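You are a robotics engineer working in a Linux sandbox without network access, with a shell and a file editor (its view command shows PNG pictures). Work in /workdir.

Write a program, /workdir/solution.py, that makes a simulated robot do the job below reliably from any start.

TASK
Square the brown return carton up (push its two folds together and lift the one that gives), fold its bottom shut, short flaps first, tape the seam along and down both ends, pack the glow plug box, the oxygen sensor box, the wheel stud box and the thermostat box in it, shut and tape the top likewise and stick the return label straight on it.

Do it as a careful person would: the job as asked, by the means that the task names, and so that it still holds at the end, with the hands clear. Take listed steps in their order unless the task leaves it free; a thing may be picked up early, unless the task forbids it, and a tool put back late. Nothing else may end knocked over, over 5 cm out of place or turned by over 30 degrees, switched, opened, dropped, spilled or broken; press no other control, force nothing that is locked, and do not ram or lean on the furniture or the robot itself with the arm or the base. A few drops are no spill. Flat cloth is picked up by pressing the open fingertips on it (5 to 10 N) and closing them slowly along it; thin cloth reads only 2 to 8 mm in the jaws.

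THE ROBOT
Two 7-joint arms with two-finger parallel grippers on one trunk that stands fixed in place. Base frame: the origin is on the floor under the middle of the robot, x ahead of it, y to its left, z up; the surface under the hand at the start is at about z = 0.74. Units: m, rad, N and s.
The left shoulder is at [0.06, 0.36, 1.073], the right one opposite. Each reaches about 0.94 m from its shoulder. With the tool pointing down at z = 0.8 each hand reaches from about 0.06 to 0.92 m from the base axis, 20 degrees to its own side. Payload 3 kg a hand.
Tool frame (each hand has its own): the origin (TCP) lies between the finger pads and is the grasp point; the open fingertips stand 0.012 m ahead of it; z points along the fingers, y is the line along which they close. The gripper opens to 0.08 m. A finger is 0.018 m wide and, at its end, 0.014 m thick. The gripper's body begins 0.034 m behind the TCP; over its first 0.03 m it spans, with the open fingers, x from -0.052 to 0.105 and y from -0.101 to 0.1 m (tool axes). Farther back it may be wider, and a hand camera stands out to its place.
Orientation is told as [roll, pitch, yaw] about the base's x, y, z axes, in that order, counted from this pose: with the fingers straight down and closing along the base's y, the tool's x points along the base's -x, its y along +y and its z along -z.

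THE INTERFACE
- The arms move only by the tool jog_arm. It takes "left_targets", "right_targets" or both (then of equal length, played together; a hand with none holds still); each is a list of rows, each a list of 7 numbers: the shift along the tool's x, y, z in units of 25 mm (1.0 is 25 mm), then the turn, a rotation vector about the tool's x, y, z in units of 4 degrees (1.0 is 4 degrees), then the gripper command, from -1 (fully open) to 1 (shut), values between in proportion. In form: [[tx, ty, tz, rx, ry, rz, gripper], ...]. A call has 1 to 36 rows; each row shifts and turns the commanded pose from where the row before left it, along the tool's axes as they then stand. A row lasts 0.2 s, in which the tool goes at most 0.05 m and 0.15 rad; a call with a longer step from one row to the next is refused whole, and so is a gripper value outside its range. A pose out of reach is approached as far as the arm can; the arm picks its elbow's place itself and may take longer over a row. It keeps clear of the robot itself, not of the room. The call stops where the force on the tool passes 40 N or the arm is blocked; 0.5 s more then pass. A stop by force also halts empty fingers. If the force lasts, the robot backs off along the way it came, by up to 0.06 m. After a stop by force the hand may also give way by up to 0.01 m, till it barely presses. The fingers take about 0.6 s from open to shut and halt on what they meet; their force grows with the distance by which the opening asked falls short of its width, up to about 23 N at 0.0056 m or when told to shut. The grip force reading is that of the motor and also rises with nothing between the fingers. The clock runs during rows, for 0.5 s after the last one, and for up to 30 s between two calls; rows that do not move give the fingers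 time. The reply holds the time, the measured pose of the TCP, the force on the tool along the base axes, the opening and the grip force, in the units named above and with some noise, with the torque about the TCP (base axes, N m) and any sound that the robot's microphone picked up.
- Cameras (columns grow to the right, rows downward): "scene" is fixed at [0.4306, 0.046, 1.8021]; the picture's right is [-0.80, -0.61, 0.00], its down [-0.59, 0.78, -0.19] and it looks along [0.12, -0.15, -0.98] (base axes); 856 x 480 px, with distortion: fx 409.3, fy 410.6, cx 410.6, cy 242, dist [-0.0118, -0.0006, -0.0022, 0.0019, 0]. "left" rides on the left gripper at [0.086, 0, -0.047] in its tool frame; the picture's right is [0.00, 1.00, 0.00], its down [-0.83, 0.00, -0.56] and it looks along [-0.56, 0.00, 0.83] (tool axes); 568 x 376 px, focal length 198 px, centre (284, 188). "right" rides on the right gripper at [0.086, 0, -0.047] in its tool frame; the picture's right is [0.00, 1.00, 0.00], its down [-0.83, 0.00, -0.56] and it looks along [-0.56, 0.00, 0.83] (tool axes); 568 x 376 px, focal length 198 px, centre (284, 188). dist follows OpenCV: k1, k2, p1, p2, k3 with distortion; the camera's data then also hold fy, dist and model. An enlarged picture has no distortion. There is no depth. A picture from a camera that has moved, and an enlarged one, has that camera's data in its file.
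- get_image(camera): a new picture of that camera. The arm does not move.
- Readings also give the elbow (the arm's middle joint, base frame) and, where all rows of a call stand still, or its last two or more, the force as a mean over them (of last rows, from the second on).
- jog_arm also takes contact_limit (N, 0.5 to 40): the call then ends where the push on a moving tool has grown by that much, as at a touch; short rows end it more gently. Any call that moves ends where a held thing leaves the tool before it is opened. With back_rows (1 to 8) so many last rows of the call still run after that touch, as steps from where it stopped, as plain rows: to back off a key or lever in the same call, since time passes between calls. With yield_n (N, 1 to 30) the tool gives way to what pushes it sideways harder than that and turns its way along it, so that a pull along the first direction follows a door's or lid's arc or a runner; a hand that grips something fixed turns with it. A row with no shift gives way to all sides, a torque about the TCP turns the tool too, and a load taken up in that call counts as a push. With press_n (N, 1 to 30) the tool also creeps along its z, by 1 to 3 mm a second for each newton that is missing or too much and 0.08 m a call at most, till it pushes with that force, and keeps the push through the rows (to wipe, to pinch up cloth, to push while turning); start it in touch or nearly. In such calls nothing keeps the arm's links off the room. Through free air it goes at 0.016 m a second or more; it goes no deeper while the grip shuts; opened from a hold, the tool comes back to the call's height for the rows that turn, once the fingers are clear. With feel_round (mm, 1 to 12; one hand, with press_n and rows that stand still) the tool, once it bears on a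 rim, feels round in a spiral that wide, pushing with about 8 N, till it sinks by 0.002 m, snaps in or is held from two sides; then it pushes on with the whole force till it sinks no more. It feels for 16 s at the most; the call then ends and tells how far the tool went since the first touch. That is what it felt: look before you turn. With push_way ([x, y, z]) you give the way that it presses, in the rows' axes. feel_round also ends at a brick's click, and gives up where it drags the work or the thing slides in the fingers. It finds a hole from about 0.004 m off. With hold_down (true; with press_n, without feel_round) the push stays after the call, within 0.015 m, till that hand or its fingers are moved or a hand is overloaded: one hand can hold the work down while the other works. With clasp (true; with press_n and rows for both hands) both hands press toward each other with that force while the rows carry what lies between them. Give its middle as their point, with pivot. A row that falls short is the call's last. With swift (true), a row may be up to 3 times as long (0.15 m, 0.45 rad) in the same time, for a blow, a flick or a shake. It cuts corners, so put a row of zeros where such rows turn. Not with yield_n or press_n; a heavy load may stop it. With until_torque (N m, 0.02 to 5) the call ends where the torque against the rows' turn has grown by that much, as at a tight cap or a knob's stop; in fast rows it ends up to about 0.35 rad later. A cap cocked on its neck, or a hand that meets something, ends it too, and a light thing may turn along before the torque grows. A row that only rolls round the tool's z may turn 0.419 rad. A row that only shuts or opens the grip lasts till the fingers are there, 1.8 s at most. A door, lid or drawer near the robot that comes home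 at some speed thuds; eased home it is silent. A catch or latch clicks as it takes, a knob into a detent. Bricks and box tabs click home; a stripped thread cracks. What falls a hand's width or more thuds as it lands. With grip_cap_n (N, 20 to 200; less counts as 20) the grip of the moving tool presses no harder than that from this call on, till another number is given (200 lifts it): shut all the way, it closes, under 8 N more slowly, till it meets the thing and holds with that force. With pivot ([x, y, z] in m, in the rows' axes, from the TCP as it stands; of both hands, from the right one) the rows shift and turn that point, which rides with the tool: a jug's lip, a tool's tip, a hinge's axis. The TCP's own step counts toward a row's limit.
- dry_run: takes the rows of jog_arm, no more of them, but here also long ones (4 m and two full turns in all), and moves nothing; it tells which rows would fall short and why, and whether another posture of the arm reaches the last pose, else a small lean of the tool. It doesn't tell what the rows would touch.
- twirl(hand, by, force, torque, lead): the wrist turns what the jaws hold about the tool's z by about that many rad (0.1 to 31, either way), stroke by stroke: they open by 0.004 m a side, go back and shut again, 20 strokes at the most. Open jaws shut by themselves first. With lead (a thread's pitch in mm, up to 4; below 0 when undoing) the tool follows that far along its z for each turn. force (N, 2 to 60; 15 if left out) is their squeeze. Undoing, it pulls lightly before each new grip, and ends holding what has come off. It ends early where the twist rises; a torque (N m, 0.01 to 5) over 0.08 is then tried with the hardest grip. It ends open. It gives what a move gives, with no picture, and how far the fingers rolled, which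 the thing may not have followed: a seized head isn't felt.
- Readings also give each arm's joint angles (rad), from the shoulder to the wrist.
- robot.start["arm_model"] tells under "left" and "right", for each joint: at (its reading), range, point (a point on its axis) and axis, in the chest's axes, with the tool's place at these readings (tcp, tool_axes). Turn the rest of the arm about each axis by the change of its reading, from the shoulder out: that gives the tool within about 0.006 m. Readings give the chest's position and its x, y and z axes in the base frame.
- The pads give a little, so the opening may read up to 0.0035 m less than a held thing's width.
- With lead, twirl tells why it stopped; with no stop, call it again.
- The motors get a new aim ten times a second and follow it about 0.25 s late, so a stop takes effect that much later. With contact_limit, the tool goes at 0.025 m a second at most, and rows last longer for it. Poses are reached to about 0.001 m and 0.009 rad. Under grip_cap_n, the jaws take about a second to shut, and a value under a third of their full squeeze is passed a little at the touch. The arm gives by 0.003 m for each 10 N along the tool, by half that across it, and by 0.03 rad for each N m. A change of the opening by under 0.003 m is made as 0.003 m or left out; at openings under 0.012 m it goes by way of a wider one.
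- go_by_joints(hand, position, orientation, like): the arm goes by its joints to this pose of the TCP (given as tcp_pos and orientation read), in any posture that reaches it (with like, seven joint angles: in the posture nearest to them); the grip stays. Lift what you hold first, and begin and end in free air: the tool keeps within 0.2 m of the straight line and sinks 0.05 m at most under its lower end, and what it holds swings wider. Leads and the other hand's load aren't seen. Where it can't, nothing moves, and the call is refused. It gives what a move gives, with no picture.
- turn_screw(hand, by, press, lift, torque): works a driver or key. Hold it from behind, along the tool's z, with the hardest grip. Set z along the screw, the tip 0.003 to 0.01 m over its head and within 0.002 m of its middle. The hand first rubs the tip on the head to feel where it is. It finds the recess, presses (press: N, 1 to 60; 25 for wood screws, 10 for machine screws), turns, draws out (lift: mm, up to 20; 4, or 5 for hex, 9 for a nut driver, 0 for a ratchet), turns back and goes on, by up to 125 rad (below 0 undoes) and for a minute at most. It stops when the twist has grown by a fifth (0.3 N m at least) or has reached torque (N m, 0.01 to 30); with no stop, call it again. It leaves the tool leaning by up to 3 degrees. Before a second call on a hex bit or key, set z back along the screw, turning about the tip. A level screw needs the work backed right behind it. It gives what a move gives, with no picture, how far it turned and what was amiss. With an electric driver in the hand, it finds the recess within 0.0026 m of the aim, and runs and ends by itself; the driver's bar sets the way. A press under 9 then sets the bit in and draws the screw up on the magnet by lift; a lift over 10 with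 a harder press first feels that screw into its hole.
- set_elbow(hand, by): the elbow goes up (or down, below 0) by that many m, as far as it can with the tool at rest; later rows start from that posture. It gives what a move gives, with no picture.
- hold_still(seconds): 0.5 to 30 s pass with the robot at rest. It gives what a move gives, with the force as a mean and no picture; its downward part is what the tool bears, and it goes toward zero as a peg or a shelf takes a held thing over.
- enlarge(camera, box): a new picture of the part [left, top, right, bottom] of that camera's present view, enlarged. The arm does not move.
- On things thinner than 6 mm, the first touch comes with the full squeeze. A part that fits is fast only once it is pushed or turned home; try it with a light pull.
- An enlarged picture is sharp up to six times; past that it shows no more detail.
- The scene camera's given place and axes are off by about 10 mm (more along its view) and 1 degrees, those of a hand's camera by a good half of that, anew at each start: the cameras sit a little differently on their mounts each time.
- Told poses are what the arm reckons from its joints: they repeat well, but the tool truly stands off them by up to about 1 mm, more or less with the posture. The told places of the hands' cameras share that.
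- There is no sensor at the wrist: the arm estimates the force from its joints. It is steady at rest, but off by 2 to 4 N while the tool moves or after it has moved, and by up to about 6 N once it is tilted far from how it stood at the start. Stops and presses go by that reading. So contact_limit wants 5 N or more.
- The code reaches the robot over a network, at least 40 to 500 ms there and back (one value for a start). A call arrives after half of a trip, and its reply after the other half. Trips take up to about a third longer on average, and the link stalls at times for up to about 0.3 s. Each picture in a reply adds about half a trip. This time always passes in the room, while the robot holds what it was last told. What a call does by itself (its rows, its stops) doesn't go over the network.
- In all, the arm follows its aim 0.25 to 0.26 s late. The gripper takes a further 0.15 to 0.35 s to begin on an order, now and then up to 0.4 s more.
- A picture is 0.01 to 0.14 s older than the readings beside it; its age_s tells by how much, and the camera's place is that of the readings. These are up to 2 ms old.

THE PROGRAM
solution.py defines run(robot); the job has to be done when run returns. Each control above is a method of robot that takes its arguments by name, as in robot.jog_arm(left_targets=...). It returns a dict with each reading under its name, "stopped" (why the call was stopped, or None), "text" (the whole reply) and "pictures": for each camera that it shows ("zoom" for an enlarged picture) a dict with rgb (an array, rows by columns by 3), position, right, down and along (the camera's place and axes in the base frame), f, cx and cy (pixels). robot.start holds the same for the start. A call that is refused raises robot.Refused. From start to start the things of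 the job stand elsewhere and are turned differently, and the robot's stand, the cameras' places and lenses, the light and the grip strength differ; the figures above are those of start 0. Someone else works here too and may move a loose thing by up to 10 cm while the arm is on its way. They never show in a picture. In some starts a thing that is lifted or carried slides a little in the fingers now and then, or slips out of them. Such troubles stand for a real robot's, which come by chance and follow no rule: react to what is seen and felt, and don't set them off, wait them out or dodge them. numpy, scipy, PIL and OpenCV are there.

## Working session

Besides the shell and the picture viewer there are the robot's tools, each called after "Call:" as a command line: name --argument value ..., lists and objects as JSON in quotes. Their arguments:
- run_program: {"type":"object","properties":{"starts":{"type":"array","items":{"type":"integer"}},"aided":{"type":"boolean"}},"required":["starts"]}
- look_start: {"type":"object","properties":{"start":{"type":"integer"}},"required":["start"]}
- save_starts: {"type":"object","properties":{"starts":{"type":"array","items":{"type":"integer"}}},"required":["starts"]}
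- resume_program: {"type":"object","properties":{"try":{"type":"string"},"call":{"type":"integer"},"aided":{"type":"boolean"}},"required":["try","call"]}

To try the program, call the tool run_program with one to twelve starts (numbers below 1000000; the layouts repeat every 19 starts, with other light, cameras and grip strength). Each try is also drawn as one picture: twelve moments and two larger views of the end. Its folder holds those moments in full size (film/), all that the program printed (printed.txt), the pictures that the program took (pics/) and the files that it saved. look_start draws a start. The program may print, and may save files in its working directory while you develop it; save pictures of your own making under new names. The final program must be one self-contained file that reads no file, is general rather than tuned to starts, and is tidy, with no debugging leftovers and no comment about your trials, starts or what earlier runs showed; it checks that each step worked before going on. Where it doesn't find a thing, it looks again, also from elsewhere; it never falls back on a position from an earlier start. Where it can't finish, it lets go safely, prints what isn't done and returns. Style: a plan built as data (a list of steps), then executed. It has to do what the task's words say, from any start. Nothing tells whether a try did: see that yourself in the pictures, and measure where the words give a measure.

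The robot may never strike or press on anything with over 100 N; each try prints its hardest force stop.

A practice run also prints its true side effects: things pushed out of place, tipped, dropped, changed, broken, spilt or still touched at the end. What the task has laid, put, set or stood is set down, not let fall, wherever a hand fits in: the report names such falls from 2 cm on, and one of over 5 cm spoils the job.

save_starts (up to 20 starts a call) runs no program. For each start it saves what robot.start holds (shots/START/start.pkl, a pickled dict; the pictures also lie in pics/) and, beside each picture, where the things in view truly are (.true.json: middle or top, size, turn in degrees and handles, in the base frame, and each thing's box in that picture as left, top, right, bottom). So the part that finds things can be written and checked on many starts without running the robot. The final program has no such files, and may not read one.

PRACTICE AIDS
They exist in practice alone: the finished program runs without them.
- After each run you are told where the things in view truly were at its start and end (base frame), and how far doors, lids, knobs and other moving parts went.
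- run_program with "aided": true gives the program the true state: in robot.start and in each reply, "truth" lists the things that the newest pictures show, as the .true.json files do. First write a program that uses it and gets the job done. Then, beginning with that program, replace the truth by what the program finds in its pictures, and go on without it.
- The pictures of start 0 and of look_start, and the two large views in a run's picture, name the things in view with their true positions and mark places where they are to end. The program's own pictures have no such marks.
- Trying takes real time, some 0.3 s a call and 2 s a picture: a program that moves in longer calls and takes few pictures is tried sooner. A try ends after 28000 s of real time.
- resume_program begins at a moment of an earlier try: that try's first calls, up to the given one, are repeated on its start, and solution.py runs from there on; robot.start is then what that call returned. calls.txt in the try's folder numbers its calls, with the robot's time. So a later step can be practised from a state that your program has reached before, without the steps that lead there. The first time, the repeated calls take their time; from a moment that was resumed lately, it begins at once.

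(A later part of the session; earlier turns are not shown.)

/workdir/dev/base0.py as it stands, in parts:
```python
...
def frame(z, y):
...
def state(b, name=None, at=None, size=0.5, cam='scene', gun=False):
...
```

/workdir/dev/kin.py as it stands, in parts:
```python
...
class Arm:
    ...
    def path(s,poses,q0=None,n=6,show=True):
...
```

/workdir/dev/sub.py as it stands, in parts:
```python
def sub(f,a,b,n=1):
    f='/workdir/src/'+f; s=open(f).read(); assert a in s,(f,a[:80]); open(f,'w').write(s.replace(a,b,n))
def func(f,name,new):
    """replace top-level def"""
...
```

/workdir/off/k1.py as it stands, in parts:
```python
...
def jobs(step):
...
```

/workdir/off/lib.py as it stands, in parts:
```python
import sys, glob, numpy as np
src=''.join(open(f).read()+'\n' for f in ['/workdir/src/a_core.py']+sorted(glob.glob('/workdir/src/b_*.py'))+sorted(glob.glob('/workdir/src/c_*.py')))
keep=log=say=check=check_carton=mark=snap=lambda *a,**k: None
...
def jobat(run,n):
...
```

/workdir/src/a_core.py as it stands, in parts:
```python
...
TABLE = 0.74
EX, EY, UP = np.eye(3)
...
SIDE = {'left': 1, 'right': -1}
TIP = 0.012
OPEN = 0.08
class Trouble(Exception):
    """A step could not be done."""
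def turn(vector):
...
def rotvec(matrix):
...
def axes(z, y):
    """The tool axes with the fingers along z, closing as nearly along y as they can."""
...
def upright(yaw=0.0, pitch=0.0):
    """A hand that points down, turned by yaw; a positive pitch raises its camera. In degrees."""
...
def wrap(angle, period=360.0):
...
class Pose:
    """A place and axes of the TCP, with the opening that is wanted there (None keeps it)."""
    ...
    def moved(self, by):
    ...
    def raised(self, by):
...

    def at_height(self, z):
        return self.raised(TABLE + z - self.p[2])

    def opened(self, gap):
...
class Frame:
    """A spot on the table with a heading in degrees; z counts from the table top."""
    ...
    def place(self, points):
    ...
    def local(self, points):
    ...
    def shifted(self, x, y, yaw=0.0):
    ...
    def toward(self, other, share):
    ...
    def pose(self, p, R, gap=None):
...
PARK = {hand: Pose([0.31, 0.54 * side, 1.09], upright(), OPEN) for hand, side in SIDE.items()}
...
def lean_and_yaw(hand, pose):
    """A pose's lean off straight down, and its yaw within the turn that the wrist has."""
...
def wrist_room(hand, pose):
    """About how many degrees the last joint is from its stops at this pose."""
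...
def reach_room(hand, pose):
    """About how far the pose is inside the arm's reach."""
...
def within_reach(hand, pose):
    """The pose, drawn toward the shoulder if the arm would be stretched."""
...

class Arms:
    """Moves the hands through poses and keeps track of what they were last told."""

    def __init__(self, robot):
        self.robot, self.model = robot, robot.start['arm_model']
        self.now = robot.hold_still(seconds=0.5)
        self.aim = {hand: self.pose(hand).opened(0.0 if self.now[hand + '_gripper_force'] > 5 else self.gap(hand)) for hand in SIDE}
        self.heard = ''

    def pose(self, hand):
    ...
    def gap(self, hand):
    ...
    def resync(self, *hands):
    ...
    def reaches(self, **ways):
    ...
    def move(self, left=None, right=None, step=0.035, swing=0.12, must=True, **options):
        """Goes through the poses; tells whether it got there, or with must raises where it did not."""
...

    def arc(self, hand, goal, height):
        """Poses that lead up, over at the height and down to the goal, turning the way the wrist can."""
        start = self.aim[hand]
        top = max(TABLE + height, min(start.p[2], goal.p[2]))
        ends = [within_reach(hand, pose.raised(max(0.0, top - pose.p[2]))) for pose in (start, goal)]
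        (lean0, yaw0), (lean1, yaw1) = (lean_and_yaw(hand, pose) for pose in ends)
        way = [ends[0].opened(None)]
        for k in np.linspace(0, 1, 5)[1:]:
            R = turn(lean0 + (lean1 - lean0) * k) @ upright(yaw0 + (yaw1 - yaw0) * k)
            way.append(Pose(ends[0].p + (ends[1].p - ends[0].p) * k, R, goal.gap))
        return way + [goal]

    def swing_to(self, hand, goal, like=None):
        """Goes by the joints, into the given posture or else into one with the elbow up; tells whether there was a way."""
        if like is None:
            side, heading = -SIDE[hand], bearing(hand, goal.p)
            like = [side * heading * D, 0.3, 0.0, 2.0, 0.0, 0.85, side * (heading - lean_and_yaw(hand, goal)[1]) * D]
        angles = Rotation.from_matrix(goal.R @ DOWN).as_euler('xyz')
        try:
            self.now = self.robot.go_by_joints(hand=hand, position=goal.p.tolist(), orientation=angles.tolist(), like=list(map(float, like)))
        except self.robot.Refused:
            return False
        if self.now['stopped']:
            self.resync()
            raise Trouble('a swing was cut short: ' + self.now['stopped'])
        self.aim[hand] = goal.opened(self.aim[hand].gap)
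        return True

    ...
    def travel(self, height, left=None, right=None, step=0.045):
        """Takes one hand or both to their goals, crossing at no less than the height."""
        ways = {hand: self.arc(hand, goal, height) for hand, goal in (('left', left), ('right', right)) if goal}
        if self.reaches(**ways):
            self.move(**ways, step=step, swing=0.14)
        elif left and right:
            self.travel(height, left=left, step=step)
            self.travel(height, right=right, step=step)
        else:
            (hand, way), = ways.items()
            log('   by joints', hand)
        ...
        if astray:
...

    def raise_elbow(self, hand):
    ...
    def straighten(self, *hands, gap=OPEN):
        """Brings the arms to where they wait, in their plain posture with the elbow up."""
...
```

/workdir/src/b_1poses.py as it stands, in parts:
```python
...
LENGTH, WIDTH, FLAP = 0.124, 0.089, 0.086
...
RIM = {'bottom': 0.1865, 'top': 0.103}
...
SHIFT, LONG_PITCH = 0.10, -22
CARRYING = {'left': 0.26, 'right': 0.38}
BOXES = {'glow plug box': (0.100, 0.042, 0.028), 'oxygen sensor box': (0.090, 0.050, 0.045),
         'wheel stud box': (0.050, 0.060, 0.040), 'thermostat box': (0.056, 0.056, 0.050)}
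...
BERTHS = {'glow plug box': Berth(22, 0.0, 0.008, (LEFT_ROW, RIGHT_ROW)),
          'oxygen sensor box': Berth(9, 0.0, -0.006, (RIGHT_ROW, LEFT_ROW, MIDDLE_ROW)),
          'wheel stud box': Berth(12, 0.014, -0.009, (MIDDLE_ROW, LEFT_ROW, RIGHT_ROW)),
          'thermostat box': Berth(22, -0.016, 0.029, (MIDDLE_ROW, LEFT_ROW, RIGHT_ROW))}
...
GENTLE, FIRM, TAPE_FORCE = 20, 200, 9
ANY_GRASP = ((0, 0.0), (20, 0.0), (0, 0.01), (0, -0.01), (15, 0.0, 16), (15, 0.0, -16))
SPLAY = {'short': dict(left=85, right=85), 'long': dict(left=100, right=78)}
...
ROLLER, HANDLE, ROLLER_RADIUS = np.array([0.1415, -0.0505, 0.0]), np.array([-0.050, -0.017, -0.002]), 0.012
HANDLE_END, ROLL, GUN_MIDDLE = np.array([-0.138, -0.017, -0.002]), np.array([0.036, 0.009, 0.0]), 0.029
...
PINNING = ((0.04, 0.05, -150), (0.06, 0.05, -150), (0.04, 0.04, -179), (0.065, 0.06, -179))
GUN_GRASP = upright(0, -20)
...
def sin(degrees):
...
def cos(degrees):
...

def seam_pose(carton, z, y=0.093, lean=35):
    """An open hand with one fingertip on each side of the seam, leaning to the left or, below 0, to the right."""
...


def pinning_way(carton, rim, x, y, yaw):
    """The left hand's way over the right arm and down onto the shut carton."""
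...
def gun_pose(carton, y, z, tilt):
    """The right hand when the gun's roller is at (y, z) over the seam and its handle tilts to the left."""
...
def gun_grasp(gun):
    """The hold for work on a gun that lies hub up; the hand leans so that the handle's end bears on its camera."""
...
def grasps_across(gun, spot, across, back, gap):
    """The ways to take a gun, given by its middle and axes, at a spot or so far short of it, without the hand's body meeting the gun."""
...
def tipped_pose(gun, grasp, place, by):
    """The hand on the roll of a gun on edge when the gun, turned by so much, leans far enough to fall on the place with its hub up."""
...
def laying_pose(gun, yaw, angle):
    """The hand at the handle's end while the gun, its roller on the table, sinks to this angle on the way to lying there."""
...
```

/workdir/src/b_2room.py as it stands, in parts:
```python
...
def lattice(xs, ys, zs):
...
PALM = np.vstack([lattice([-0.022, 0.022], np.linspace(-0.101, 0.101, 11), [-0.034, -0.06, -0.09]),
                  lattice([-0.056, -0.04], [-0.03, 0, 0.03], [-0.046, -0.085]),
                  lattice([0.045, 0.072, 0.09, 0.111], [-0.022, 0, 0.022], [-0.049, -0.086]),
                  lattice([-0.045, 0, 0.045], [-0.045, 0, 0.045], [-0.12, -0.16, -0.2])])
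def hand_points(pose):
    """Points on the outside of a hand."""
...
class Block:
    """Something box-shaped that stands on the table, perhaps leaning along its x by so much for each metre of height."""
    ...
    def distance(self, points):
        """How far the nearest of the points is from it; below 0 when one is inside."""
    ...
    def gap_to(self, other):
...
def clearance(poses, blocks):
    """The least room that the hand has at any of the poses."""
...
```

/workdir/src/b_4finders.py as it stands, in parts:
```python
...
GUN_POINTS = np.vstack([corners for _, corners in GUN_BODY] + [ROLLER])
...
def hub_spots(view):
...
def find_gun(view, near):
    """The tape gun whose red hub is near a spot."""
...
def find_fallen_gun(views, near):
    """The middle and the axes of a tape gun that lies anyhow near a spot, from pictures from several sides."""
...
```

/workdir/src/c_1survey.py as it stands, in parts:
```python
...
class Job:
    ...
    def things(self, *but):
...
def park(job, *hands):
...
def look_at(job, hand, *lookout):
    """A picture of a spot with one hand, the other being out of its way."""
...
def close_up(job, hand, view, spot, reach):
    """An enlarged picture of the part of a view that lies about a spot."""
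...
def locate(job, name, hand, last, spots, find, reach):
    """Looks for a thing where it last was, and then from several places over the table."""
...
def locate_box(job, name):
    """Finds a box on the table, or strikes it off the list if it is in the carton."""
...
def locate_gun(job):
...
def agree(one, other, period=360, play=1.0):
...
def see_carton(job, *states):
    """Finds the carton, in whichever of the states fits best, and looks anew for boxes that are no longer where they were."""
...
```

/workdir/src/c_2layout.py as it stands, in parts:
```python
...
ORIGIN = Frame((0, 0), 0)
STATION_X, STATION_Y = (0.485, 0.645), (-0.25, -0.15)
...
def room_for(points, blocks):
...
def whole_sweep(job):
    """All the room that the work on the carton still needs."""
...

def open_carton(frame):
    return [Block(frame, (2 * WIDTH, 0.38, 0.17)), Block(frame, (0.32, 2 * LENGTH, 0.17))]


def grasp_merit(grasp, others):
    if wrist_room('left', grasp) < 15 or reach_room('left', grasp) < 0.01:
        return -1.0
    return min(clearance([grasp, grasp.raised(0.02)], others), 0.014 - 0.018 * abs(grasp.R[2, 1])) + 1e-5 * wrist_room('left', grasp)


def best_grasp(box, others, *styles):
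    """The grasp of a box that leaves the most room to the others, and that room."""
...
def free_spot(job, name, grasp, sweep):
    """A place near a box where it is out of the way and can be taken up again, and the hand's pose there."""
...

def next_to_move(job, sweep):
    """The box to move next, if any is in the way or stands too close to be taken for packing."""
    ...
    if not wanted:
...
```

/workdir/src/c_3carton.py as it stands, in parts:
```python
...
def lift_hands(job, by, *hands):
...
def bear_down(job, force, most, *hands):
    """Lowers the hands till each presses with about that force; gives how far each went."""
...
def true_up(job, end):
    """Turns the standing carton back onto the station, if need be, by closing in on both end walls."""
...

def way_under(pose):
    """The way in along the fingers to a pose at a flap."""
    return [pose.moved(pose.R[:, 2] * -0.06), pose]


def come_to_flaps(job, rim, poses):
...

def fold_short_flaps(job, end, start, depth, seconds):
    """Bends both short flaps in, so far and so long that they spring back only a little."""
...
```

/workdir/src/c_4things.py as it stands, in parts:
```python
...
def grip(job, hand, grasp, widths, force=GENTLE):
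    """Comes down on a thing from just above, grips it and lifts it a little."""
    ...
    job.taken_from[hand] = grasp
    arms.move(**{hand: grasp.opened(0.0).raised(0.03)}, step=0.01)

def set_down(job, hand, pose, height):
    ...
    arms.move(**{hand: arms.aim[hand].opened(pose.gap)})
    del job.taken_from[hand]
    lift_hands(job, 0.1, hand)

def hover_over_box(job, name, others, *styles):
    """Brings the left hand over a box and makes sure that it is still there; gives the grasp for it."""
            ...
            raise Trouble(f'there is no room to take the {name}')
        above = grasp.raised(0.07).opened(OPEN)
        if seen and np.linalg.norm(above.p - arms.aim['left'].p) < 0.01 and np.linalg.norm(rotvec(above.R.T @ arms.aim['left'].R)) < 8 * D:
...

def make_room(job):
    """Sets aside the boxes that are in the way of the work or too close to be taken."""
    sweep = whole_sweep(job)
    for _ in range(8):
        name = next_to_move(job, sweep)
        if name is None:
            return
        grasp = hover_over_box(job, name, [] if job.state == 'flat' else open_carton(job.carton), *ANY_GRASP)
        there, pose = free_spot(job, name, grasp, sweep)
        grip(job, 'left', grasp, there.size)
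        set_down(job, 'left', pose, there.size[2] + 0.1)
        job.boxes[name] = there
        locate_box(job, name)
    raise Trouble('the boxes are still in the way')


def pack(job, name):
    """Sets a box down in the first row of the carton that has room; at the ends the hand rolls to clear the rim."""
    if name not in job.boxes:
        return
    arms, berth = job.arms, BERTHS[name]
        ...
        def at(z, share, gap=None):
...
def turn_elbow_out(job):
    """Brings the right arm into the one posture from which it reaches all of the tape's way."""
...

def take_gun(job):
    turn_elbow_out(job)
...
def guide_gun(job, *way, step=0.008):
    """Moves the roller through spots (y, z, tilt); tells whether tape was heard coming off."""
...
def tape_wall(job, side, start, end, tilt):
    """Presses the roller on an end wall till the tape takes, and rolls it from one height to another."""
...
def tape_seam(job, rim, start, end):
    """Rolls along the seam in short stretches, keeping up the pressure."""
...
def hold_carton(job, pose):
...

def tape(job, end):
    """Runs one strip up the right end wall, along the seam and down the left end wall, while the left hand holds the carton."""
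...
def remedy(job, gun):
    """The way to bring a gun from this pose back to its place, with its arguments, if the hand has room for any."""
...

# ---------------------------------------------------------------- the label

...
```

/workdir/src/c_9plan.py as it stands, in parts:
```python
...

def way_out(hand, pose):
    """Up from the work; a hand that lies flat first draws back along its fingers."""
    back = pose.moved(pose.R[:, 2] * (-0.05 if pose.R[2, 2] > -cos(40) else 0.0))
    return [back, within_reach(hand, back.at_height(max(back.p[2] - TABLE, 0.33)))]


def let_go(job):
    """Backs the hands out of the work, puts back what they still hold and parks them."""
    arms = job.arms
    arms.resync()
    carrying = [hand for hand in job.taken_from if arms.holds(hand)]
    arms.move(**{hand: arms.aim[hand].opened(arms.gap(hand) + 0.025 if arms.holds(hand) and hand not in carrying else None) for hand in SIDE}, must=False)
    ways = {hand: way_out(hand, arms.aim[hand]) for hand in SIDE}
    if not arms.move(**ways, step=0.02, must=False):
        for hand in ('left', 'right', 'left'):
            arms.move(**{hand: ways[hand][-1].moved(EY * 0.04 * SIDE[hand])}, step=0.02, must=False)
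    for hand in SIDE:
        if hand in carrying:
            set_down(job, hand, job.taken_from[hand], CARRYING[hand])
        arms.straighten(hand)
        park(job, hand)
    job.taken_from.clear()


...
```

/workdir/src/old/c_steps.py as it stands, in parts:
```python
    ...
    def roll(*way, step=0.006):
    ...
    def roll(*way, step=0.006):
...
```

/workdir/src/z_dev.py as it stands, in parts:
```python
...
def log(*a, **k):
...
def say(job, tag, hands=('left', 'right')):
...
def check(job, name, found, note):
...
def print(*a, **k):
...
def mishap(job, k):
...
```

```bash
cd /workdir && nproc && cat > off/k3.py <<'E'
__name__='x'; exec(open('/workdir/off/k1.py').read()); __name__='__main__'
import multiprocessing as mp
KINDS={'up':(0,0,.027),'down':(173,0,.025),'A':(-92,-21,.046),'C':(-94,48.7,.086)}
def sample(j,rng,kind,ys):
    while True:
        r,p,z=KINDS[kind]; yaw=rng.normal(95,15) if kind in 'AC' and rng.random()<.8 else rng.uniform(-180,180)
        g=Pose(j.carton.at(rng.uniform(-.1,.2),rng.uniform(*ys),z),Rotation.from_euler('xyz',[r,p,yaw],degrees=True).as_matrix())
        P=DENSE@g.R.T+g.p
        if g.p[0]>j.front+.03 and room_for(P,j.things()+[Block(j.carton,(2*WIDTH,2*LENGTH,RIM[j.state.split()[0]]))])>0: return g
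DENSE=np.vstack([GUN_POINTS,np.linspace(HANDLE_END,ROLLER,20)])
def one(a):
    step,l,kind,k=a; j=JJ[step][l]; j.gun_away=True; rng=np.random.default_rng(k+100*l); g=sample(j,rng,kind,(-.45,-.15))
    r=remedy(j,g); r=r and r[0].__name__
    if not r and 'plan_nudge' in globals():
        try: r='nudge'+('' if remedy(j,g.moved(plan_nudge(j,g)[-1])) else '?')
        except Trouble: r=None
    return step,l,kind,r,np.int32(j.carton.local(g.p)[:2]*1000).tolist(),int(np.arctan2(g.R[1,0],g.R[0,0])/D)
JJ={s:jobs(s) for s in (7,18)}
A=[(s,l,kind,k) for s in JJ for l in JJ[s] for kind in KINDS for k in range(3)]
with mp.Pool(8) as P: R=P.map(one,A)
for s in JJ:
    for kind in KINDS: print(s,kind,dict(collections.Counter(r[3] for r in R if r[0]==s and r[2]==kind)), [(r[1],*r[4],r[5]) for r in R if r[0]==s and r[2]==kind and not r[3]][:6])
E
time python3 off/k3.py
```

```text
2
7 up {'carry_gun_home': 31, None: 19, 'turn_gun_over': 7} [(7, 186, -212, 152), (7, -42, -275, -136), (8, 22, -420, 179), (9, -86, -177, -178), (9, 75, -398, 127), (13, 91, -301, -155)]
7 down {'turn_gun_over': 36, None: 21} [(7, 186, -212, 152), (7, -42, -275, -136), (8, -96, -308, -57), (8, -10, -375, -150), (8, 22, -420, 179), (9, 129, -300, -121)]
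7 A {'tip_gun': 49, None: 8} [(9, 139, -439, 107), (13, 172, -429, -146), (4, 149, -199, 33), (6, 76, -179, 36), (1, 147, -360, 127), (14, -97, -150, 131)]
7 C {'tip_gun': 38, None: 19} [(7, -9, -302, 80), (8, 59, -268, 84), (11, 144, -181, -154), (13, -29, -279, 111), (18, 56, -299, 74), (18, 66, -282, -11)]
18 up {'carry_gun_home': 25, None: 12, 'turn_gun_over': 5} [(7, 186, -212, 152), (7, -42, -275, -136), (9, -86, -177, -178), (9, 180, -344, 80), (10, 7, -225, -42), (1, 78, -363, 120)]
18 down {'turn_gun_over': 27, None: 15} [(7, 186, -212, 152), (7, -42, -275, -136), (4, 83, -156, -108), (4, 160, -377, -84), (9, -86, -177, -178), (9, 173, -211, -107)]
18 A {'tip_gun': 35, None: 7} [(4, 149, -199, 33), (11, 144, -181, -154), (1, 147, -360, 127), (3, 199, -283, 85), (15, 191, -202, 95), (15, 160, -431, 107)]
18 C {'tip_gun': 29, None: 13} [(4, 193, -335, 64), (4, 149, -199, 33), (11, 144, -181, -154), (1, 135, -272, -50), (3, 199, -283, 85), (5, 25, -282, 50)]
real	0m0.973s
user	0m1.625s
sys	0m0.087s
```

```bash
cd /workdir && cat > off/k4.py <<'E'
__name__='x'; exec(open('/workdir/off/k1.py').read())
LOAD=(GUN_POINTS-HANDLE)@GUN_GRASP
def arc(a,b,h):
    A=Arms.__new__(Arms); A.aim={'right':a}; w=[a]+A.arc('right',b,h); out=[]
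    for p,q in zip(w,w[1:]):
        r=rotvec(p.R.T@q.R); out+=[Pose(p.p+(q.p-p.p)*k,p.R@turn(r*k),0.02) for k in np.linspace(0,1,5)]
    return out
wall=LENGTH+.012
for l,j in sorted(jobs(7).items()):
    s='%2d'%l
    for dy,ymax in ((.08,0),(.1,-.42),(.12,-.44)):
        a=gun_grasp(j.gun).raised(.03); a=a.moved(j.carton.R[:,1]*min(0,ymax-j.carton.local(a.p)[1]))
        W=arc(a,gun_pose(j.carton,-wall-dy,.06,-15),.085); P=np.array([j.carton.local(LOAD@p.R.T+p.p) for p in W]); M=np.array([j.carton.local(-HANDLE@GUN_GRASP@p.R.T+p.p) for p in W])
        s+=' | room %.0f zmin %.0f mid zmax %.0f poster %.0f'%(1000*Block(ORIGIN,(2*WIDTH,2*LENGTH,.19)).distance(ORIGIN.place(P.reshape(-1,3))),1000*P[10:,:,2].min(),1000*M[:,2].max(),1000*j.poster.distance(j.carton.place(P.reshape(-1,3))))
    print(s)
print(np.int32(P[5:-5:2,:,2].min(axis=1)*1000), np.int32(M[5:-5:2].T*1000))
E
python3 off/k4.py
```

```text
 0 | room 17 zmin 60 mid zmax 184 poster 187 | room 42 zmin 60 mid zmax 184 poster 195 | room 62 zmin 60 mid zmax 184 poster 201
 1 | room 6 zmin 60 mid zmax 184 poster 200 | room 42 zmin 60 mid zmax 184 poster 220 | room 62 zmin 60 mid zmax 184 poster 227
 2 | room 4 zmin 60 mid zmax 184 poster 159 | room 42 zmin 60 mid zmax 184 poster 185 | room 62 zmin 60 mid zmax 184 poster 194
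 3 | room 58 zmin 60 mid zmax 184 poster 94 | room 73 zmin 60 mid zmax 184 poster 96 | room 88 zmin 60 mid zmax 184 poster 98
 4 | room 38 zmin 60 mid zmax 184 poster 192 | room 52 zmin 60 mid zmax 184 poster 193 | room 66 zmin 60 mid zmax 184 poster 194
 5 | room 28 zmin 60 mid zmax 184 poster 155 | room 43 zmin 60 mid zmax 184 poster 156 | room 63 zmin 60 mid zmax 184 poster 164
 6 | room 10 zmin 60 mid zmax 184 poster 184 | room 43 zmin 60 mid zmax 184 poster 200 | room 63 zmin 60 mid zmax 184 poster 208
 7 | room 21 zmin 60 mid zmax 184 poster 177 | room 43 zmin 60 mid zmax 184 poster 188 | room 63 zmin 60 mid zmax 184 poster 198
 8 | room 26 zmin 60 mid zmax 184 poster 156 | room 43 zmin 60 mid zmax 184 poster 158 | room 63 zmin 60 mid zmax 184 poster 162
 9 | room 8 zmin 60 mid zmax 184 poster 190 | room 42 zmin 60 mid zmax 184 poster 202 | room 62 zmin 60 mid zmax 184 poster 207
10 | room 42 zmin 60 mid zmax 184 poster 125 | room 57 zmin 60 mid zmax 184 poster 128 | room 72 zmin 60 mid zmax 184 poster 131
11 | room -4 zmin 60 mid zmax 184 poster 120 | room 47 zmin 60 mid zmax 184 poster 181 | room 67 zmin 60 mid zmax 184 poster 193
12 | room 39 zmin 60 mid zmax 184 poster 100 | room 53 zmin 60 mid zmax 184 poster 100 | room 67 zmin 60 mid zmax 184 poster 100
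13 | room 21 zmin 60 mid zmax 184 poster 182 | room 41 zmin 60 mid zmax 184 poster 183 | room 61 zmin 60 mid zmax 184 poster 186
14 | room -6 zmin 60 mid zmax 184 poster 129 | room 45 zmin 60 mid zmax 184 poster 177 | room 65 zmin 60 mid zmax 184 poster 189
15 | room 60 zmin 60 mid zmax 184 poster 70 | room 75 zmin 60 mid zmax 184 poster 72 | room 90 zmin 60 mid zmax 184 poster 73
16 | room 29 zmin 60 mid zmax 184 poster 142 | room 44 zmin 60 mid zmax 184 poster 144 | room 64 zmin 60 mid zmax 184 poster 153
17 | room 30 zmin 60 mid zmax 184 poster 142 | room 44 zmin 60 mid zmax 184 poster 143 | room 62 zmin 60 mid zmax 184 poster 146
18 | room 45 zmin 60 mid zmax 184 poster 57 | room 60 zmin 60 mid zmax 184 poster 59 | room 75 zmin 60 mid zmax 184 poster 61
[61 74 83 82 80 78 71 71 71 66] [[ 119  103   81   70   48   37   20    8    4    0]
 [-465 -430 -400 -387 -366 -358 -347 -342 -341 -341]
 [  86  107  124  130  139  144  149  156  161  174]]
```

```bash
cd /workdir && cat dev/sub.py && mkdir -p src/old/v101 && cp src/*.py src/old/v101/ && cat > /tmp/ed.py <<'E'
exec(open('/workdir/dev/sub.py').read())
import re
# arc as a free function
s=open('/workdir/src/a_core.py').read()
i,j=s.index('    def arc(self'),s.index('    def swing_to(')
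s=s[:i]+s[j:]
s=s.replace('class Arms:','''def arc(hand, start, goal, height, parts=4):
    """Poses that lead up, over at the height and down to the goal, turning the way the wrist can."""
    top = max(TABLE + height, min(start.p[2], goal.p[2]))
    ends = [within_reach(hand, pose.raised(max(0.0, top - pose.p[2]))) for pose in (start, goal)]
    (lean0, yaw0), (lean1, yaw1) = (lean_and_yaw(hand, pose) for pose in ends)
    way = [ends[0].opened(None)]
    for k in np.linspace(0, 1, parts + 1)[1:]:
        R = turn(lean0 + (lean1 - lean0) * k) @ upright(yaw0 + (yaw1 - yaw0) * k)
        way.append(Pose(ends[0].p + (ends[1].p - ends[0].p) * k, R, goal.gap))
    return way + [goal]


class Arms:''').replace('self.arc(hand, goal, height)','arc(hand, self.aim[hand], goal, height)')
s=s.replace('''    def at_height(self, z):''','''    def backed(self, by):
        return self.moved(self.R[:, 2] * -by)

    def at_height(self, z):''')
open('/workdir/src/a_core.py','w').write(s)

f='c_4things.py'
sub(f,'''    del job.taken_from[hand]
    lift_hands(job, 0.1, hand)''','''    del job.taken_from[hand]
    arms.move(**{hand: [arms.aim[hand].backed(0.02), arms.aim[hand].backed(0.045), arms.aim[hand].backed(0.045).raised(0.06)]}, step=0.015)''')
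s=open('/workdir/src/'+f).read()
i,j=s.index('def tape(job, end):'),s.index('# ---------------------------------------------------------------- the label')
new='''def run_strip(job, rim, way_back):
    """Rolls the tape on; tells whether it took everywhere. Meanwhile way_back is kept filled with the moves that lead out again."""
    arms, carton, top, wall = job.arms, job.carton, rim + ROLLER_RADIUS, LENGTH + ROLLER_RADIUS

    def legs(*spots):
        return [{'right': gun_pose(carton, *spot)} for spot in spots]

    guide_gun(job, (-wall - 0.04, rim - 0.03, -50), step=0.02)
    mishap(job, 1)
    say(job, 'beside', ['right'])
    took = tape_wall(job, -1, rim - 0.042, rim - 0.006, -50)
    if not any(took):
        return False
    guide_gun(job, (-wall - 0.004, rim + 0.002, -50), (-wall, top + 0.012, -25))
    way_back[:0] = legs((-wall - 0.06, rim + 0.04, 0))
    took += tape_seam(job, rim, -0.116, -0.035)
    ways = [pinning_way(carton, rim, *spot) for spot in PINNING]
    arms.move(left=[seam_pose(carton, rim + 0.04), ways[0][0]])
    mishap(job, 2)
    took += tape_seam(job, rim, -0.035, 0.116)
    guide_gun(job, (0.120, top + 0.01, 10), (wall, top + 0.007, 40), (wall + 0.01, rim + 0.004, 70))
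    way_back[:0] = [{'left': PARK['left']}] + legs((wall + 0.12, rim + 0.02, 70), (wall + 0.05, rim + 0.05, 55), (0.08, rim + 0.04, 10))
    *over, pin = next((way for way in ways if arms.reaches(left=way + [way[-1].raised(-0.01)])), ways[-1])
    way_back[:0] = legs((wall + 0.015, rim + 0.006, 70)) + [{'left': pose} for pose in over[-2::-1]]
    arms.move(left=over)
    hold_carton(job, pin)
    took += tape_wall(job, 1, rim - 0.008, rim - 0.043, 70)
    guide_gun(job, (wall + 0.015, rim - 0.043, 70))
    log('  took', np.int32(took))
    mishap(job, 3)
    return all(took)


def tape(job, end):
    """Runs one strip up the right end wall, along the seam and down the left end wall, while the left hand holds the carton."""
    if job.state in job.taped:
        return
    true_up(job, end)
    take_gun(job)
    arms, carton, rim, way_back = job.arms, job.carton, RIM[end], []
    home, beside = gun_grasp(job.gun), gun_pose(carton, -0.256, 0.06, -15)
    aside = home.moved(carton.R @ [0, min(0, -0.44 - carton.local(home.p)[1]), 0.035]).opened(0.0)
    arms.travel(rim + 0.13, left=seam_pose(carton, rim + 0.08))
    arms.raise_elbow('left')
    hold_carton(job, seam_pose(carton, rim))
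    mishap(job, 0, arc('right', aside, beside, 0))
    arms.move(right=arc('right', aside, beside, 0), step=0.03, swing=0.14)
    try:
        if run_strip(job, rim, way_back):
            job.taped.add(end + ' taped')
    finally:
        for leg in way_back:
            arms.move(**leg, step=0.025, swing=0.09, must=False)
        if arms.holds('right'):
            arms.move(right=arc('right', beside, aside, 0), step=0.03, swing=0.12)
            set_down(job, 'right', home, 0)
            job.gun_away = gun_in_place(job, 2.5) is None
    if job.gun_away or end + ' taped' not in job.taped:
        raise Trouble('the tape gun is not in its place' if job.gun_away else 'the tape did not take all along')
    arms.straighten('right')


# ---------------------------------------------------------------- a tape gun that has slipped

def obstacles(job):
    end = job.state.split()[0]
    return job.things() + [Block(job.carton, (2 * WIDTH + 0.01, 2 * LENGTH + 0.01, RIM[end] + (0.005 if end + ' taped' in job.taped else 0.06)))]


def suits(job, pose):
    """Whether the right hand can come to this pose."""
    poses = [pose, pose.backed(0.05), pose.backed(0.05).raised(0.06)]
    return (wrist_room('right', pose) > 15 and reach_room('right', pose) > 0.015 and clearance(poses, obstacles(job)) > 0.007
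            and hand_points(pose)[:, 2].min() > TABLE)


def locate_fallen_gun(job):
    def find(_, spot):
        views = [close_up(job, 'right', look_at(job, 'right', spot, 0.42, *side), spot, 0.22) for side in ((0, 15), (60, -10), (-50, -10))]
        return find_fallen_gun(views, spot)
    return locate(job, 'tape gun', 'right', job.gun.toward(job.carton, 0.3).o, red_spots, find, 0.4)


def clear_height(job, start, goal, load, most):
    """The least height, up to so much over the ends, at which the right hand takes a load (points in its frame) past everything."""
    def room(way):
        return room_for(np.vstack([np.vstack([PALM, load]) @ pose.R.T + pose.p for pose in way]), obstacles(job))

    heights = max(start.p[2], goal.p[2]) - TABLE + np.arange(0.03, most, 0.04)
    return next((height for height in heights if room(arc('right', start, goal, height, 10)[1:-1]) > min(0.015, room([start]))), None)


def move_gun(job, grasp, goal, height):
    job.arms.travel(0.36, right=grasp.backed(0.05))
    grip(job, 'right', grasp, np.arange(0.022, 0.061, 0.005), FIRM)
    set_down(job, 'right', goal, height)


def turn_gun_over(job, gun, grasp):
    """Lifts the gun by its handle's end till it hangs, takes it to its place and lets it sink there with the hub up."""
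    arms, yaw = job.arms, 180 * (grasp.R[:, 1] @ gun.R[:, 1] < 0)
    places = [job.gun.shifted(0, y, by) for by in (0, -20, 20, -40, 40, -60, 60) for y in (0, -0.06)]
    place = next((place for place in places if suits(job, laying_pose(place, yaw, 0).opened(0.046))), None)
    if place is None:
        raise Trouble('there is no room to turn the tape gun over')
    arms.travel(0.36, right=grasp.backed(0.05))
    grip(job, 'right', grasp, [0.023])
    foot, hanging = gun.p + gun.R @ [ROLLER[0], HANDLE_END[1], 0], axes(-UP, grasp.R[:, 1])
    rise = Rotation.align_vectors([UP], [grasp.p - foot])[0].as_rotvec()
    up = [within_reach('right', Pose(foot + turn(rise * share) @ (grasp.p - foot), hanging)) for share in (0.25, 0.5, 0.75, 1)]
    down = [within_reach('right', laying_pose(place, yaw, angle)) for angle in range(90, -1, -10)]
    height = clear_height(job, up[-1], down[0], lattice([-0.06, 0.06], [-0.07, 0.07], [0.1, 0.2, 0.29]), 0.3) or 0.58
    arms.move(right=up, step=0.02)
    arms.travel(height, right=within_reach('right', down[0].raised(0.025)), step=0.02)
    arms.move(right=down, step=0.015)
    say(job, 'laid', ['right'])
    arms.move(right=down[-1].opened(0.046))
    lift_hands(job, 0.1, 'right')


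def nudge_gun(job, pose, goal):
    job.arms.travel(0.36, right=pose.raised(0.02))
    job.arms.move(right=pose, step=0.008)
    sunk = bear_down(job, 10, 0.03, 'right')['right']
    job.arms.move(right=goal.raised(-sunk), step=0.008)
    say(job, 'nudged', ['right'])
    lift_hands(job, 0.05, 'right')


def lying_frame(gun):
    """The spot and heading of a gun, if it lies flat with its hub up."""
    return Frame(gun.p, np.arctan2(gun.R[1, 0], gun.R[0, 0]) / D) if gun.R[2, 2] > cos(12) and gun.p[2] < TABLE + 0.04 else None


def way_home(job, gun):
    """The action that brings a gun from this pose to its place, with its arguments, if there is room for any."""
    lying, moves = lying_frame(gun), []
    if lying and suits(job, gun_grasp(lying)):
        moves.append((gun_grasp(lying), gun_grasp(job.gun)))
    back = wrap(job.gun.yaw - np.arctan2(gun.R[1, 0], gun.R[0, 0]) / D)
    for grasp in (grasp for grasp in grasps_across(gun, ROLL, gun.R[:, 2], 0.04, OPEN) if suits(job, grasp)):
        moves += [(grasp, tipped_pose(gun, grasp, job.gun, back + by)) for by in sorted(range(-90, 91, 30), key=abs)]
    for grasp, goal in moves:
        load = (GUN_POINTS @ gun.R.T + gun.p - grasp.p) @ grasp.R
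        height = suits(job, goal) and clear_height(job, grasp, goal, load, 0.05 if job.carton.local(gun.p)[1] < -LENGTH else 0.3)
        if height:
            return move_gun, grasp, goal, height
    return next(((turn_gun_over, gun, grasp) for grasp in grasps_across(gun, HANDLE_END, gun.R[:, 1], 0, 0.046) if suits(job, grasp)), None)


def way_into_the_open(job, gun):
    """The action that draws a hemmed-in gun along the table, by a pinch or else by the fingertips on its roll."""
    def room(way):
        return room_for(GUN_POINTS @ gun.R.T + gun.p + way, obstacles(job))

    def merit(way):
        x, y, _ = gun.p + way
        return (min(room(way), 0.08) + 0.1 * bool(room(way) > 0.01 and way_home(job, gun.moved(way))) - 0.2 * np.linalg.norm(gun.p + way - job.gun.o)
                - 5 * max(0, job.front + 0.1 - x, job.ends['right'] + 0.1 - y, 5 * (min(room(0), 0.01) - room(way / 2))))

    face = gun.R[:, 2]
    top = gun.p + gun.R @ ROLL + UP * (0.053 * np.hypot(*face[:2]) + 0.028 * abs(face[2]) + 0.012)
    leans = [turn(turn(UP * side * D) @ EX * lean * D) @ upright(yaw)
             for lean in (0, 20, 35) for side in range(0, 360 if lean else 1, 45) for yaw in (0, 45, -45, 90, -90, 135)]
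    holds = grasps_across(gun, ROLL, face, 0.04, OPEN) + grasps_across(gun, HANDLE_END, face, 0, 0.065)
    holds += grasps_across(gun, HANDLE, gun.R[:, 1], 0, 0.046) + [Pose(top - R[:, 2] * TIP, R, 0.0) for R in leans]
    ways = sorted((turn(UP * yaw * D) @ EX * far for yaw in range(0, 360, 30) for far in (0.07, 0.15)), key=merit, reverse=True)
    for way, hold in product(ways[:8], [hold for hold in holds if suits(job, hold)]):
        if suits(job, hold.moved(way)):
            return (move_gun, hold, hold.moved(way), 0) if hold.gap else (nudge_gun, hold, hold.moved(way))
    raise Trouble('the hand does not get at the tape gun')


def fetch_gun(job):
    """Finds the tape gun after it has slipped, and lays it back in its place."""
    for _ in range(7):
        gun = locate_fallen_gun(job)
        if lying_frame(gun) and agree(lying_frame(gun), job.gun, play=2.5):
            job.gun_away = False
            return
        action, *arguments = way_home(job, gun) or way_into_the_open(job, gun)
        log('  ', action.__name__, arguments[0].gap, len(arguments) > 2 and round(arguments[2], 2))
        action(job, *arguments)
        job.arms.straighten('right')
    raise Trouble('the tape gun is not back in its place')


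'''
open('/workdir/src/'+f,'w').write(s[:i]+new+s[j:])
func(f,'take_gun','''def gun_in_place(job, play):
    """The tape gun, if it lies about in its place."""
    view = look_at(job, 'right', job.gun.at(-0.02, 0), 0.27, job.gun.yaw, 0)
    guns = (find_gun(view, spot) for spot in hub_spots(view))
    return next((gun for gun in guns if gun and agree(gun, job.gun, play=play)), None)


def take_gun(job):
    turn_elbow_out(job)
    for _ in range(4):
        seen = gun_in_place(job, 5)
        check(job, 'tape gun', seen, 'hover')
        if seen:
            job.arms.move(right=[gun_grasp(seen).raised(0.09), gun_grasp(seen).raised(0.05)])
            job.gun_away = True
            return grip(job, 'right', gun_grasp(seen), [0.023], FIRM)
        locate_gun(job)
    raise Trouble('the tape gun is not where it seems to be')
''')
func('c_3carton.py','way_under','''def way_under(pose):
    """The way in along the fingers to a pose at a flap."""
    return [pose.backed(0.06), pose]
''')
func('c_9plan.py','way_out','''def way_out(hand, pose):
    """Up from the work; a hand that lies flat first draws back along its fingers."""
    back = pose.backed(0.05 if pose.R[2, 2] > -cos(40) else 0.0)
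    return [back, within_reach(hand, back.at_height(max(back.p[2] - TABLE, 0.33)))]
''')
func('c_9plan.py','let_go','''def let_go(job):
    """Backs the hands out of the work, puts back what they still hold and parks them, the one on its own side first."""
    arms = job.arms
    arms.resync()
    carrying = [hand for hand in job.taken_from if arms.holds(hand)]
    ways = {hand: way_out(hand, arms.aim[hand]) for hand in SIDE if hand not in carrying}
    arms.move(**{hand: arms.aim[hand].opened(arms.gap(hand) + 0.025 if arms.holds(hand) else None) for hand in ways}, must=False)
    if not arms.move(**ways, step=0.02, must=False):
        for hand in 2 * list(ways):
            arms.move(**{hand: ways[hand][-1].moved(EY * 0.04 * SIDE[hand])}, step=0.02, must=False)
    for hand in carrying:
        set_down(job, hand, job.taken_from[hand], max(arms.aim[hand].p[2] - TABLE, CARRYING[hand]))
    job.taken_from.clear()
    for hand in sorted(SIDE, key=lambda hand: -SIDE[hand] * arms.aim[hand].p[1]):
        arms.straighten(hand)
        park(job, hand)
''')
sub('b_1poses.py',"CARRYING = {'left': 0.26, 'right': 0.38}","CARRYING = {'left': 0.26, 'right': 0.07}")
E
python3 /tmp/ed.py && sed -i 's/r=remedy(j,g); r=r and r\[0\].__name__/r=way_home(j,g); r=r and r[0].__name__/; s/if not r and .plan_nudge. in globals():/if not r:/; s/try: r=.nudge.+.*/try: a=way_into_the_open(j,g); r="open_"+a[0].__name__[:4]+("" if way_home(j,g.moved(a[2].p-a[1].p)) else "?")/' off/k3.py && time python3 off/k3.py
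```

```text
def sub(f,a,b,n=1):
    f='/workdir/src/'+f; s=open(f).read(); assert a in s,(f,a[:80]); open(f,'w').write(s.replace(a,b,n))
def func(f,name,new):
    """replace top-level def"""
    import re
    f='/workdir/src/'+f; s=open(f).read(); m=re.search(r'^def '+name+r'\(.*?(?=^\S|\Z)',s,re.S|re.M); assert m,name
    open(f,'w').write(s[:m.start()]+(new.strip('\n')+'\n\n\n' if new else '')+s[m.end():])
7 up {'move_gun': 28, 'open_nudg': 10, 'open_move': 10, 'turn_gun_over': 9} []
7 down {'turn_gun_over': 36, 'open_nudg': 7, 'open_move': 11, 'open_nudg?': 3} []
7 A {'move_gun': 48, 'open_nudg': 8, 'open_move?': 1} []
7 C {'move_gun': 35, 'open_move': 21, 'open_nudg': 1} []
18 up {'move_gun': 22, 'open_nudg?': 1, 'open_move': 6, 'open_nudg': 5, 'turn_gun_over': 8} []
18 down {'turn_gun_over': 27, 'open_nudg': 6, 'open_move': 7, 'open_nudg?': 2} []
18 A {'move_gun': 35, 'open_nudg': 6, 'open_nudg?': 1} []
18 C {'move_gun': 26, 'open_move': 15, 'open_move?': 1} []
real	0m9.257s
user	0m17.811s
sys	0m0.109s
```

```bash
cd /workdir && cat > /tmp/ed.py <<'E'
exec(open('/workdir/dev/sub.py').read())
f='c_2layout.py'
func(f,'open_carton','''def open_carton(frame):
    """The carton and its four flaps, bent outward."""
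    flaps = [Block(frame.shifted(0, 0, yaw).shifted(out - 0.012 - RIM['top'] * lean, 0), (0.03, 2 * half, height), lean)
             for yaw, out, half, lean, height in ((0, WIDTH, LENGTH, 1.05, 0.17), (180, WIDTH, LENGTH, 1.4, 0.16),
                                                  (90, LENGTH, WIDTH, 1.05, 0.17), (-90, LENGTH, WIDTH, 1.05, 0.17))]
    return [Block(frame, (2 * WIDTH, 2 * LENGTH, 0.17))] + flaps
''')
func(f,'grasp_merit','''def grasp_merit(grasp, others):
    if wrist_room('left', grasp) < 15 or reach_room('left', grasp) < 0.01 or hand_points(grasp)[:, 2].min() < TABLE + 0.002:
        return -1.0
    enough = 0.014 - 0.018 * abs(grasp.R[2, 1]) - 0.03 * max(0, grasp.R[2, 2] + cos(23))
    return min(clearance([grasp, grasp.backed(0.025)], others), enough) + 1e-5 * wrist_room('left', grasp)
''')
sub('b_1poses.py',"(15, 0.0, 16), (15, 0.0, -16))","(15, 0.0, 16), (15, 0.0, -16),\n             (-20, 0.0), (-20, 0.0, 16), (-20, 0.0, -16), (-35, 0.0), (40, 0.0))")
E
python3 /tmp/ed.py; cat > off/k5.py <<'E'
__name__='x'; exec(open('/workdir/off/k1.py').read()); __name__='__main__'
import multiprocessing as mp
def one(a):
    l,k=a; j=JJ[l]; rng=np.random.default_rng(k+100*l); names=list(BOXES); n=rng.integers(4); name=names[n]
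    others=j.things(*names[:n+1])+open_carton(j.carton)
    while True:
        b=Block(j.carton.shifted(rng.uniform(-.15,.22),rng.uniform(0,.3),rng.uniform(0,180)),BOXES[name])
        if min(b.gap_to(o) for o in others)>0.002 and b.frame.o[0]>j.front+.02: break
    r='pack' if best_grasp(b,others,BERTHS[name][:2])[1]>0.007 else 'old' if best_grasp(b,others,*ANY_GRASP[:6])[1]>0.002 else 'new' if best_grasp(b,others,*ANY_GRASP)[1]>0.002 else None
    if not r:
        leans = [turn(turn(UP * side * D) @ EX * lean * D) @ upright(yaw) for lean in (0, 20, 35) for side in range(0, 360 if lean else 1, 45) for yaw in range(-180,180,30)]
        top=b.frame.at(0,0,b.size[2]+.005)
        r='press' if any(grasp_merit(Pose(top-R[:,2]*TIP,R,0.0),others)>0.003 for R in leans) else None
    return l,name[:4],r,np.int32(j.carton.local(b.frame.o)[:2]*1000).tolist()
JJ=jobs(11)
with mp.Pool(2) as P: R=P.map(one,[(l,k) for l in JJ for k in range(20)])
print(collections.Counter(r[2] for r in R)); print([r for r in R if not r[2]][:30])
j=jobat('101_start169',660); b=Block(Frame((0.695,-0.008),0),BOXES['thermostat box']); o=j.things('thermostat box')+open_carton(j.carton)
print([round(best_grasp(Block(Frame((0.695,-0.008),y),b.size),o,*ANY_GRASP)[1],3) for y in range(0,90,15)])
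E
time python3 off/k5.py
```

```text
Counter({None: 123, 'press': 62, 'old': 61, 'new': 59, 'pack': 35})
[(7, 'glow', None, [187, 28]), (7, 'glow', None, [63, 232]), (7, 'whee', None, [-136, 80]), (8, 'ther', None, [160, 47]), (8, 'oxyg', None, [147, 52]), (8, 'glow', None, [-34, 169]), (8, 'oxyg', None, [176, 30]), (8, 'glow', None, [157, 91]), (8, 'glow', None, [60, 159]), (8, 'whee', None, [147, 23]), (11, 'ther', None, [134, 126]), (11, 'oxyg', None, [184, 54]), (11, 'ther', None, [120, 161]), (11, 'whee', None, [106, 193]), (11, 'glow', None, [143, 150]), (11, 'glow', None, [198, 145]), (11, 'glow', None, [68, 160]), (11, 'ther', None, [125, 22]), (11, 'ther', None, [168, 2]), (12, 'ther', None, [44, 176]), (12, 'whee', None, [158, 70]), (12, 'glow', None, [-27, 167]), (12, 'ther', None, [178, 36]), (12, 'glow', None, [163, 75]), (13, 'whee', None, [183, 9]), (13, 'glow', None, [165, 56]), (13, 'oxyg', None, [212, 52]), (13, 'whee', None, [170, 81]), (13, 'ther', None, [-64, 164]), (13, 'glow', None, [114, 129])]
[np.float64(-0.0), np.float64(-0.004), np.float64(-0.004), np.float64(-0.002), np.float64(0.006), np.float64(-0.0)]
real	0m9.850s
user	0m18.559s
sys	0m0.068s
```

```bash
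cd /workdir && cat > off/k6.py <<'E'
__name__='x'; exec(open('/workdir/off/k1.py').read())
n=0
for d in sorted(glob.glob('/workdir/runs/0[89]*_*')+glob.glob('/workdir/runs/1*_*')):
    if not os.path.exists(d+'/log.txt'): continue
    L=open(d+'/log.txt').read().split('\n'); step=''
    for i,l in enumerate(L):
        if l.startswith('=='): step=l; n+=l.startswith('== 11')
        if 'left the tool' in l and 'left hand' in l and 'TROUBLE' not in l:
            w=step.split()[4] if ' pack ' in step else None; S=next((x for x in L[i:i+6] if ' S ' in x),'')
            prev=next((x for x in L[i-1::-1] if ' t=' in x),'')
            m=w and re.search(w+r'=\S+',S)
            print(os.path.basename(d)[:3]+d.split('start')[1].rjust(4),step.split()[1],prev.split()[2] if prev else '','+%d'%(int(l.split()[0][1:])-int(prev.split()[0][1:])) if prev[:1]=='#' else '',re.search(r'row \d+',l).group(),m.group() if m else '',end=' ; ')
print('\n',n,'packings')
E
python3 off/k6.py
```

```text
084  58 3 grip +3 row 14  ; 095 144 3 grip +1 row 4  ; 095 144 12 grip +3 row 16  ; 095 155 14 grip +1 row 4  ; 099 162 3 grip +3 row 4  ; 099 171 11 grip +3 row 4  ; 099 172 13 grip +3 row 3  ; 099 173 12 grip +1 row 4  ; 099 174 3 grip +3 row 7  ; 099 174 13 grip +3 row 4  ; 099 177 12 grip +1 row 4  ; 101 164 3 grip +3 row 1  ; 101 166 3 grip +3 row 4  ; 101 169 14 grip +3 row 14 thermostat=[144,164,25]/124/0 ; 101 170 3 grip +3 row 1  ; 101 179 3 grip +3 row 9  ; 101 196 14 grip +3 row 3  ; 101 196 14 grip +1 row 4  ; 
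 34 packings
```

```bash
cd /workdir && cat > /tmp/ed.py <<'E'
exec(open('/workdir/dev/sub.py').read())
sub('b_1poses.py','''def seam_pose(''','''def towing_pose(carton, gap):
    """The right hand's fingers astride the right top flap, which is bent outward."""
    out = UP * cos(45) - EY * sin(45)
    return carton.pose([0, 0.002 - LENGTH, RIM['top'] - 0.0035] + out * 0.07, axes(-out, EY), gap)


def seam_pose(''')
sub('c_3carton.py','''def fold_short_flaps(''','''def tow_carton(job, goal):
    """Takes the open carton by its right flap and slides it along the table."""
    arms, start = job.arms, job.carton
    park(job, 'left')
    come_to_flaps(job, RIM['top'], {'right': towing_pose(start, 0.06)})
    arms.move(right=towing_pose(start, 0.0), grip_cap_n=FIRM)
    say(job, 'tow', ['right'])
    arms.move(right=towing_pose(goal, 0.0), step=0.006, swing=0.03)
    say(job, 'towed', ['right'])
    arms.move(right=towing_pose(goal, 0.06))
    arms.move(right=towing_pose(goal, 0.06).backed(0.06))
    job.carton = goal
    see_carton(job, job.state)


def fold_short_flaps(''')
sub('c_2layout.py','''def next_to_move(''','''def spot_away_from(job, name):
    """Where the open carton would leave the most room to take a box that lies against it."""
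    box, others = job.boxes[name], job.things(name)

    def merit(spot):
        bodies = [open_carton(job.carton.toward(spot, share))[0] for share in (0.3, 1)]
        room = min(body.gap_to(other) for body in bodies for other in others + [box])
        return (min(best_grasp(box, others + open_carton(spot), *ANY_GRASP)[1], 0.01) + min(room, 0.005)
                - max(0, job.front + 0.06 - spot.o[0], STATION_X[0] - 0.04 - spot.o[0]) - 0.01 * np.linalg.norm(spot.o - job.station.o))

    return max((job.carton.shifted(x, y) for x in np.linspace(-0.09, 0.06, 6) for y in np.linspace(-0.12, 0.04, 5)), key=merit)


def next_to_move(''')
func('c_4things.py','make_room','''def make_room(job):
    """Sets aside the boxes that are in the way of the work or too close to be taken; for that the open carton gives way if it must."""
    sweep, packing = whole_sweep(job), job.state == 'top wide open'
    for _ in range(8):
        name = next_to_move(job, sweep)
        if name is None:
            break
        if packing and best_grasp(job.boxes[name], job.things(name) + open_carton(job.carton), *ANY_GRASP)[1] < 0.004:
            tow_carton(job, spot_away_from(job, name))
        grasp = hover_over_box(job, name, [] if job.state == 'flat' else open_carton(job.carton), *ANY_GRASP)
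        there, pose = free_spot(job, name, grasp, sweep)
        grip(job, 'left', grasp, there.size)
        set_down(job, 'left', pose, CARRYING['left'] if packing else there.size[2] + 0.1)
        job.boxes[name] = there
        locate_box(job, name)
    else:
        raise Trouble('the boxes are still in the way')
    if packing and not agree(job.carton, job.station, play=3):
        tow_carton(job, job.station)
''')
sub('c_4things.py','''    arms.move(**{hand: grasp.opened(0.0).raised(0.03)}, step=0.01)''','''    arms.move(**{hand: grasp.opened(0.0).backed(0.033)}, step=0.01)''')
sub('c_4things.py',"above = grasp.raised(0.07).opened(OPEN)","above = (grasp.backed(0.08) if grasp.R[2, 0] < 0 else grasp.raised(0.07)).opened(OPEN)")
E
python3 /tmp/ed.py; python3 - <<'E'
s=open('/workdir/off/k5.py').read()
i,j=s.index("        leans ="),s.index("    return l,")
s=s[:i]+'''        B=j.boxes; j.boxes={k:B[k] for k in names[n+1:]}; j.boxes[name]=b; sp=spot_away_from(j,name); o=j.things(name); j.boxes=B
        r='tow' if best_grasp(b,o+open_carton(sp),*ANY_GRASP)[1]>0.002 else None
        if not r: name='ALONE' if best_grasp(b,[],*ANY_GRASP)[1]<0.002 else 'THNG' if best_grasp(b,o,*ANY_GRASP)[1]<0.002 else name
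'''+s[j:s.index("j=jobat")]
open('/workdir/off/k5.py','w').write(s)
E
time python3 off/k5.py
```

```text
Counter({'tow': 143, 'old': 61, 'new': 59, None: 42, 'pack': 35})
[(7, 'ALON', None, [187, 28]), (7, 'THNG', None, [202, 237]), (8, 'ALON', None, [147, 52]), (8, 'ALON', None, [176, 30]), (8, 'THNG', None, [157, 91]), (8, 'ALON', None, [147, 23]), (11, 'THNG', None, [49, 259]), (11, 'THNG', None, [143, 150]), (11, 'THNG', None, [198, 145]), (11, 'ALON', None, [168, 2]), (12, 'THNG', None, [163, 75]), (12, 'THNG', None, [177, 250]), (13, 'ALON', None, [183, 9]), (13, 'ALON', None, [165, 56]), (13, 'ALON', None, [212, 52]), (13, 'ALON', None, [216, 140]), (2, 'THNG', None, [186, 158]), (2, 'THNG', None, [33, 265]), (2, 'ALON', None, [214, 3]), (3, 'THNG', None, [174, 30]), (3, 'ALON', None, [198, 22]), (3, 'THNG', None, [21, 233]), (3, 'THNG', None, [178, 92]), (3, 'THNG', None, [198, 35]), (3, 'ALON', None, [199, 21]), (4, 'THNG', None, [180, 13]), (4, 'THNG', None, [143, 49]), (4, 'THNG', None, [216, 67]), (5, 'ALON', None, [202, 10]), (10, 'THNG', None, [152, 145])]
real	0m45.202s
user	1m21.139s
sys	0m0.064s
```

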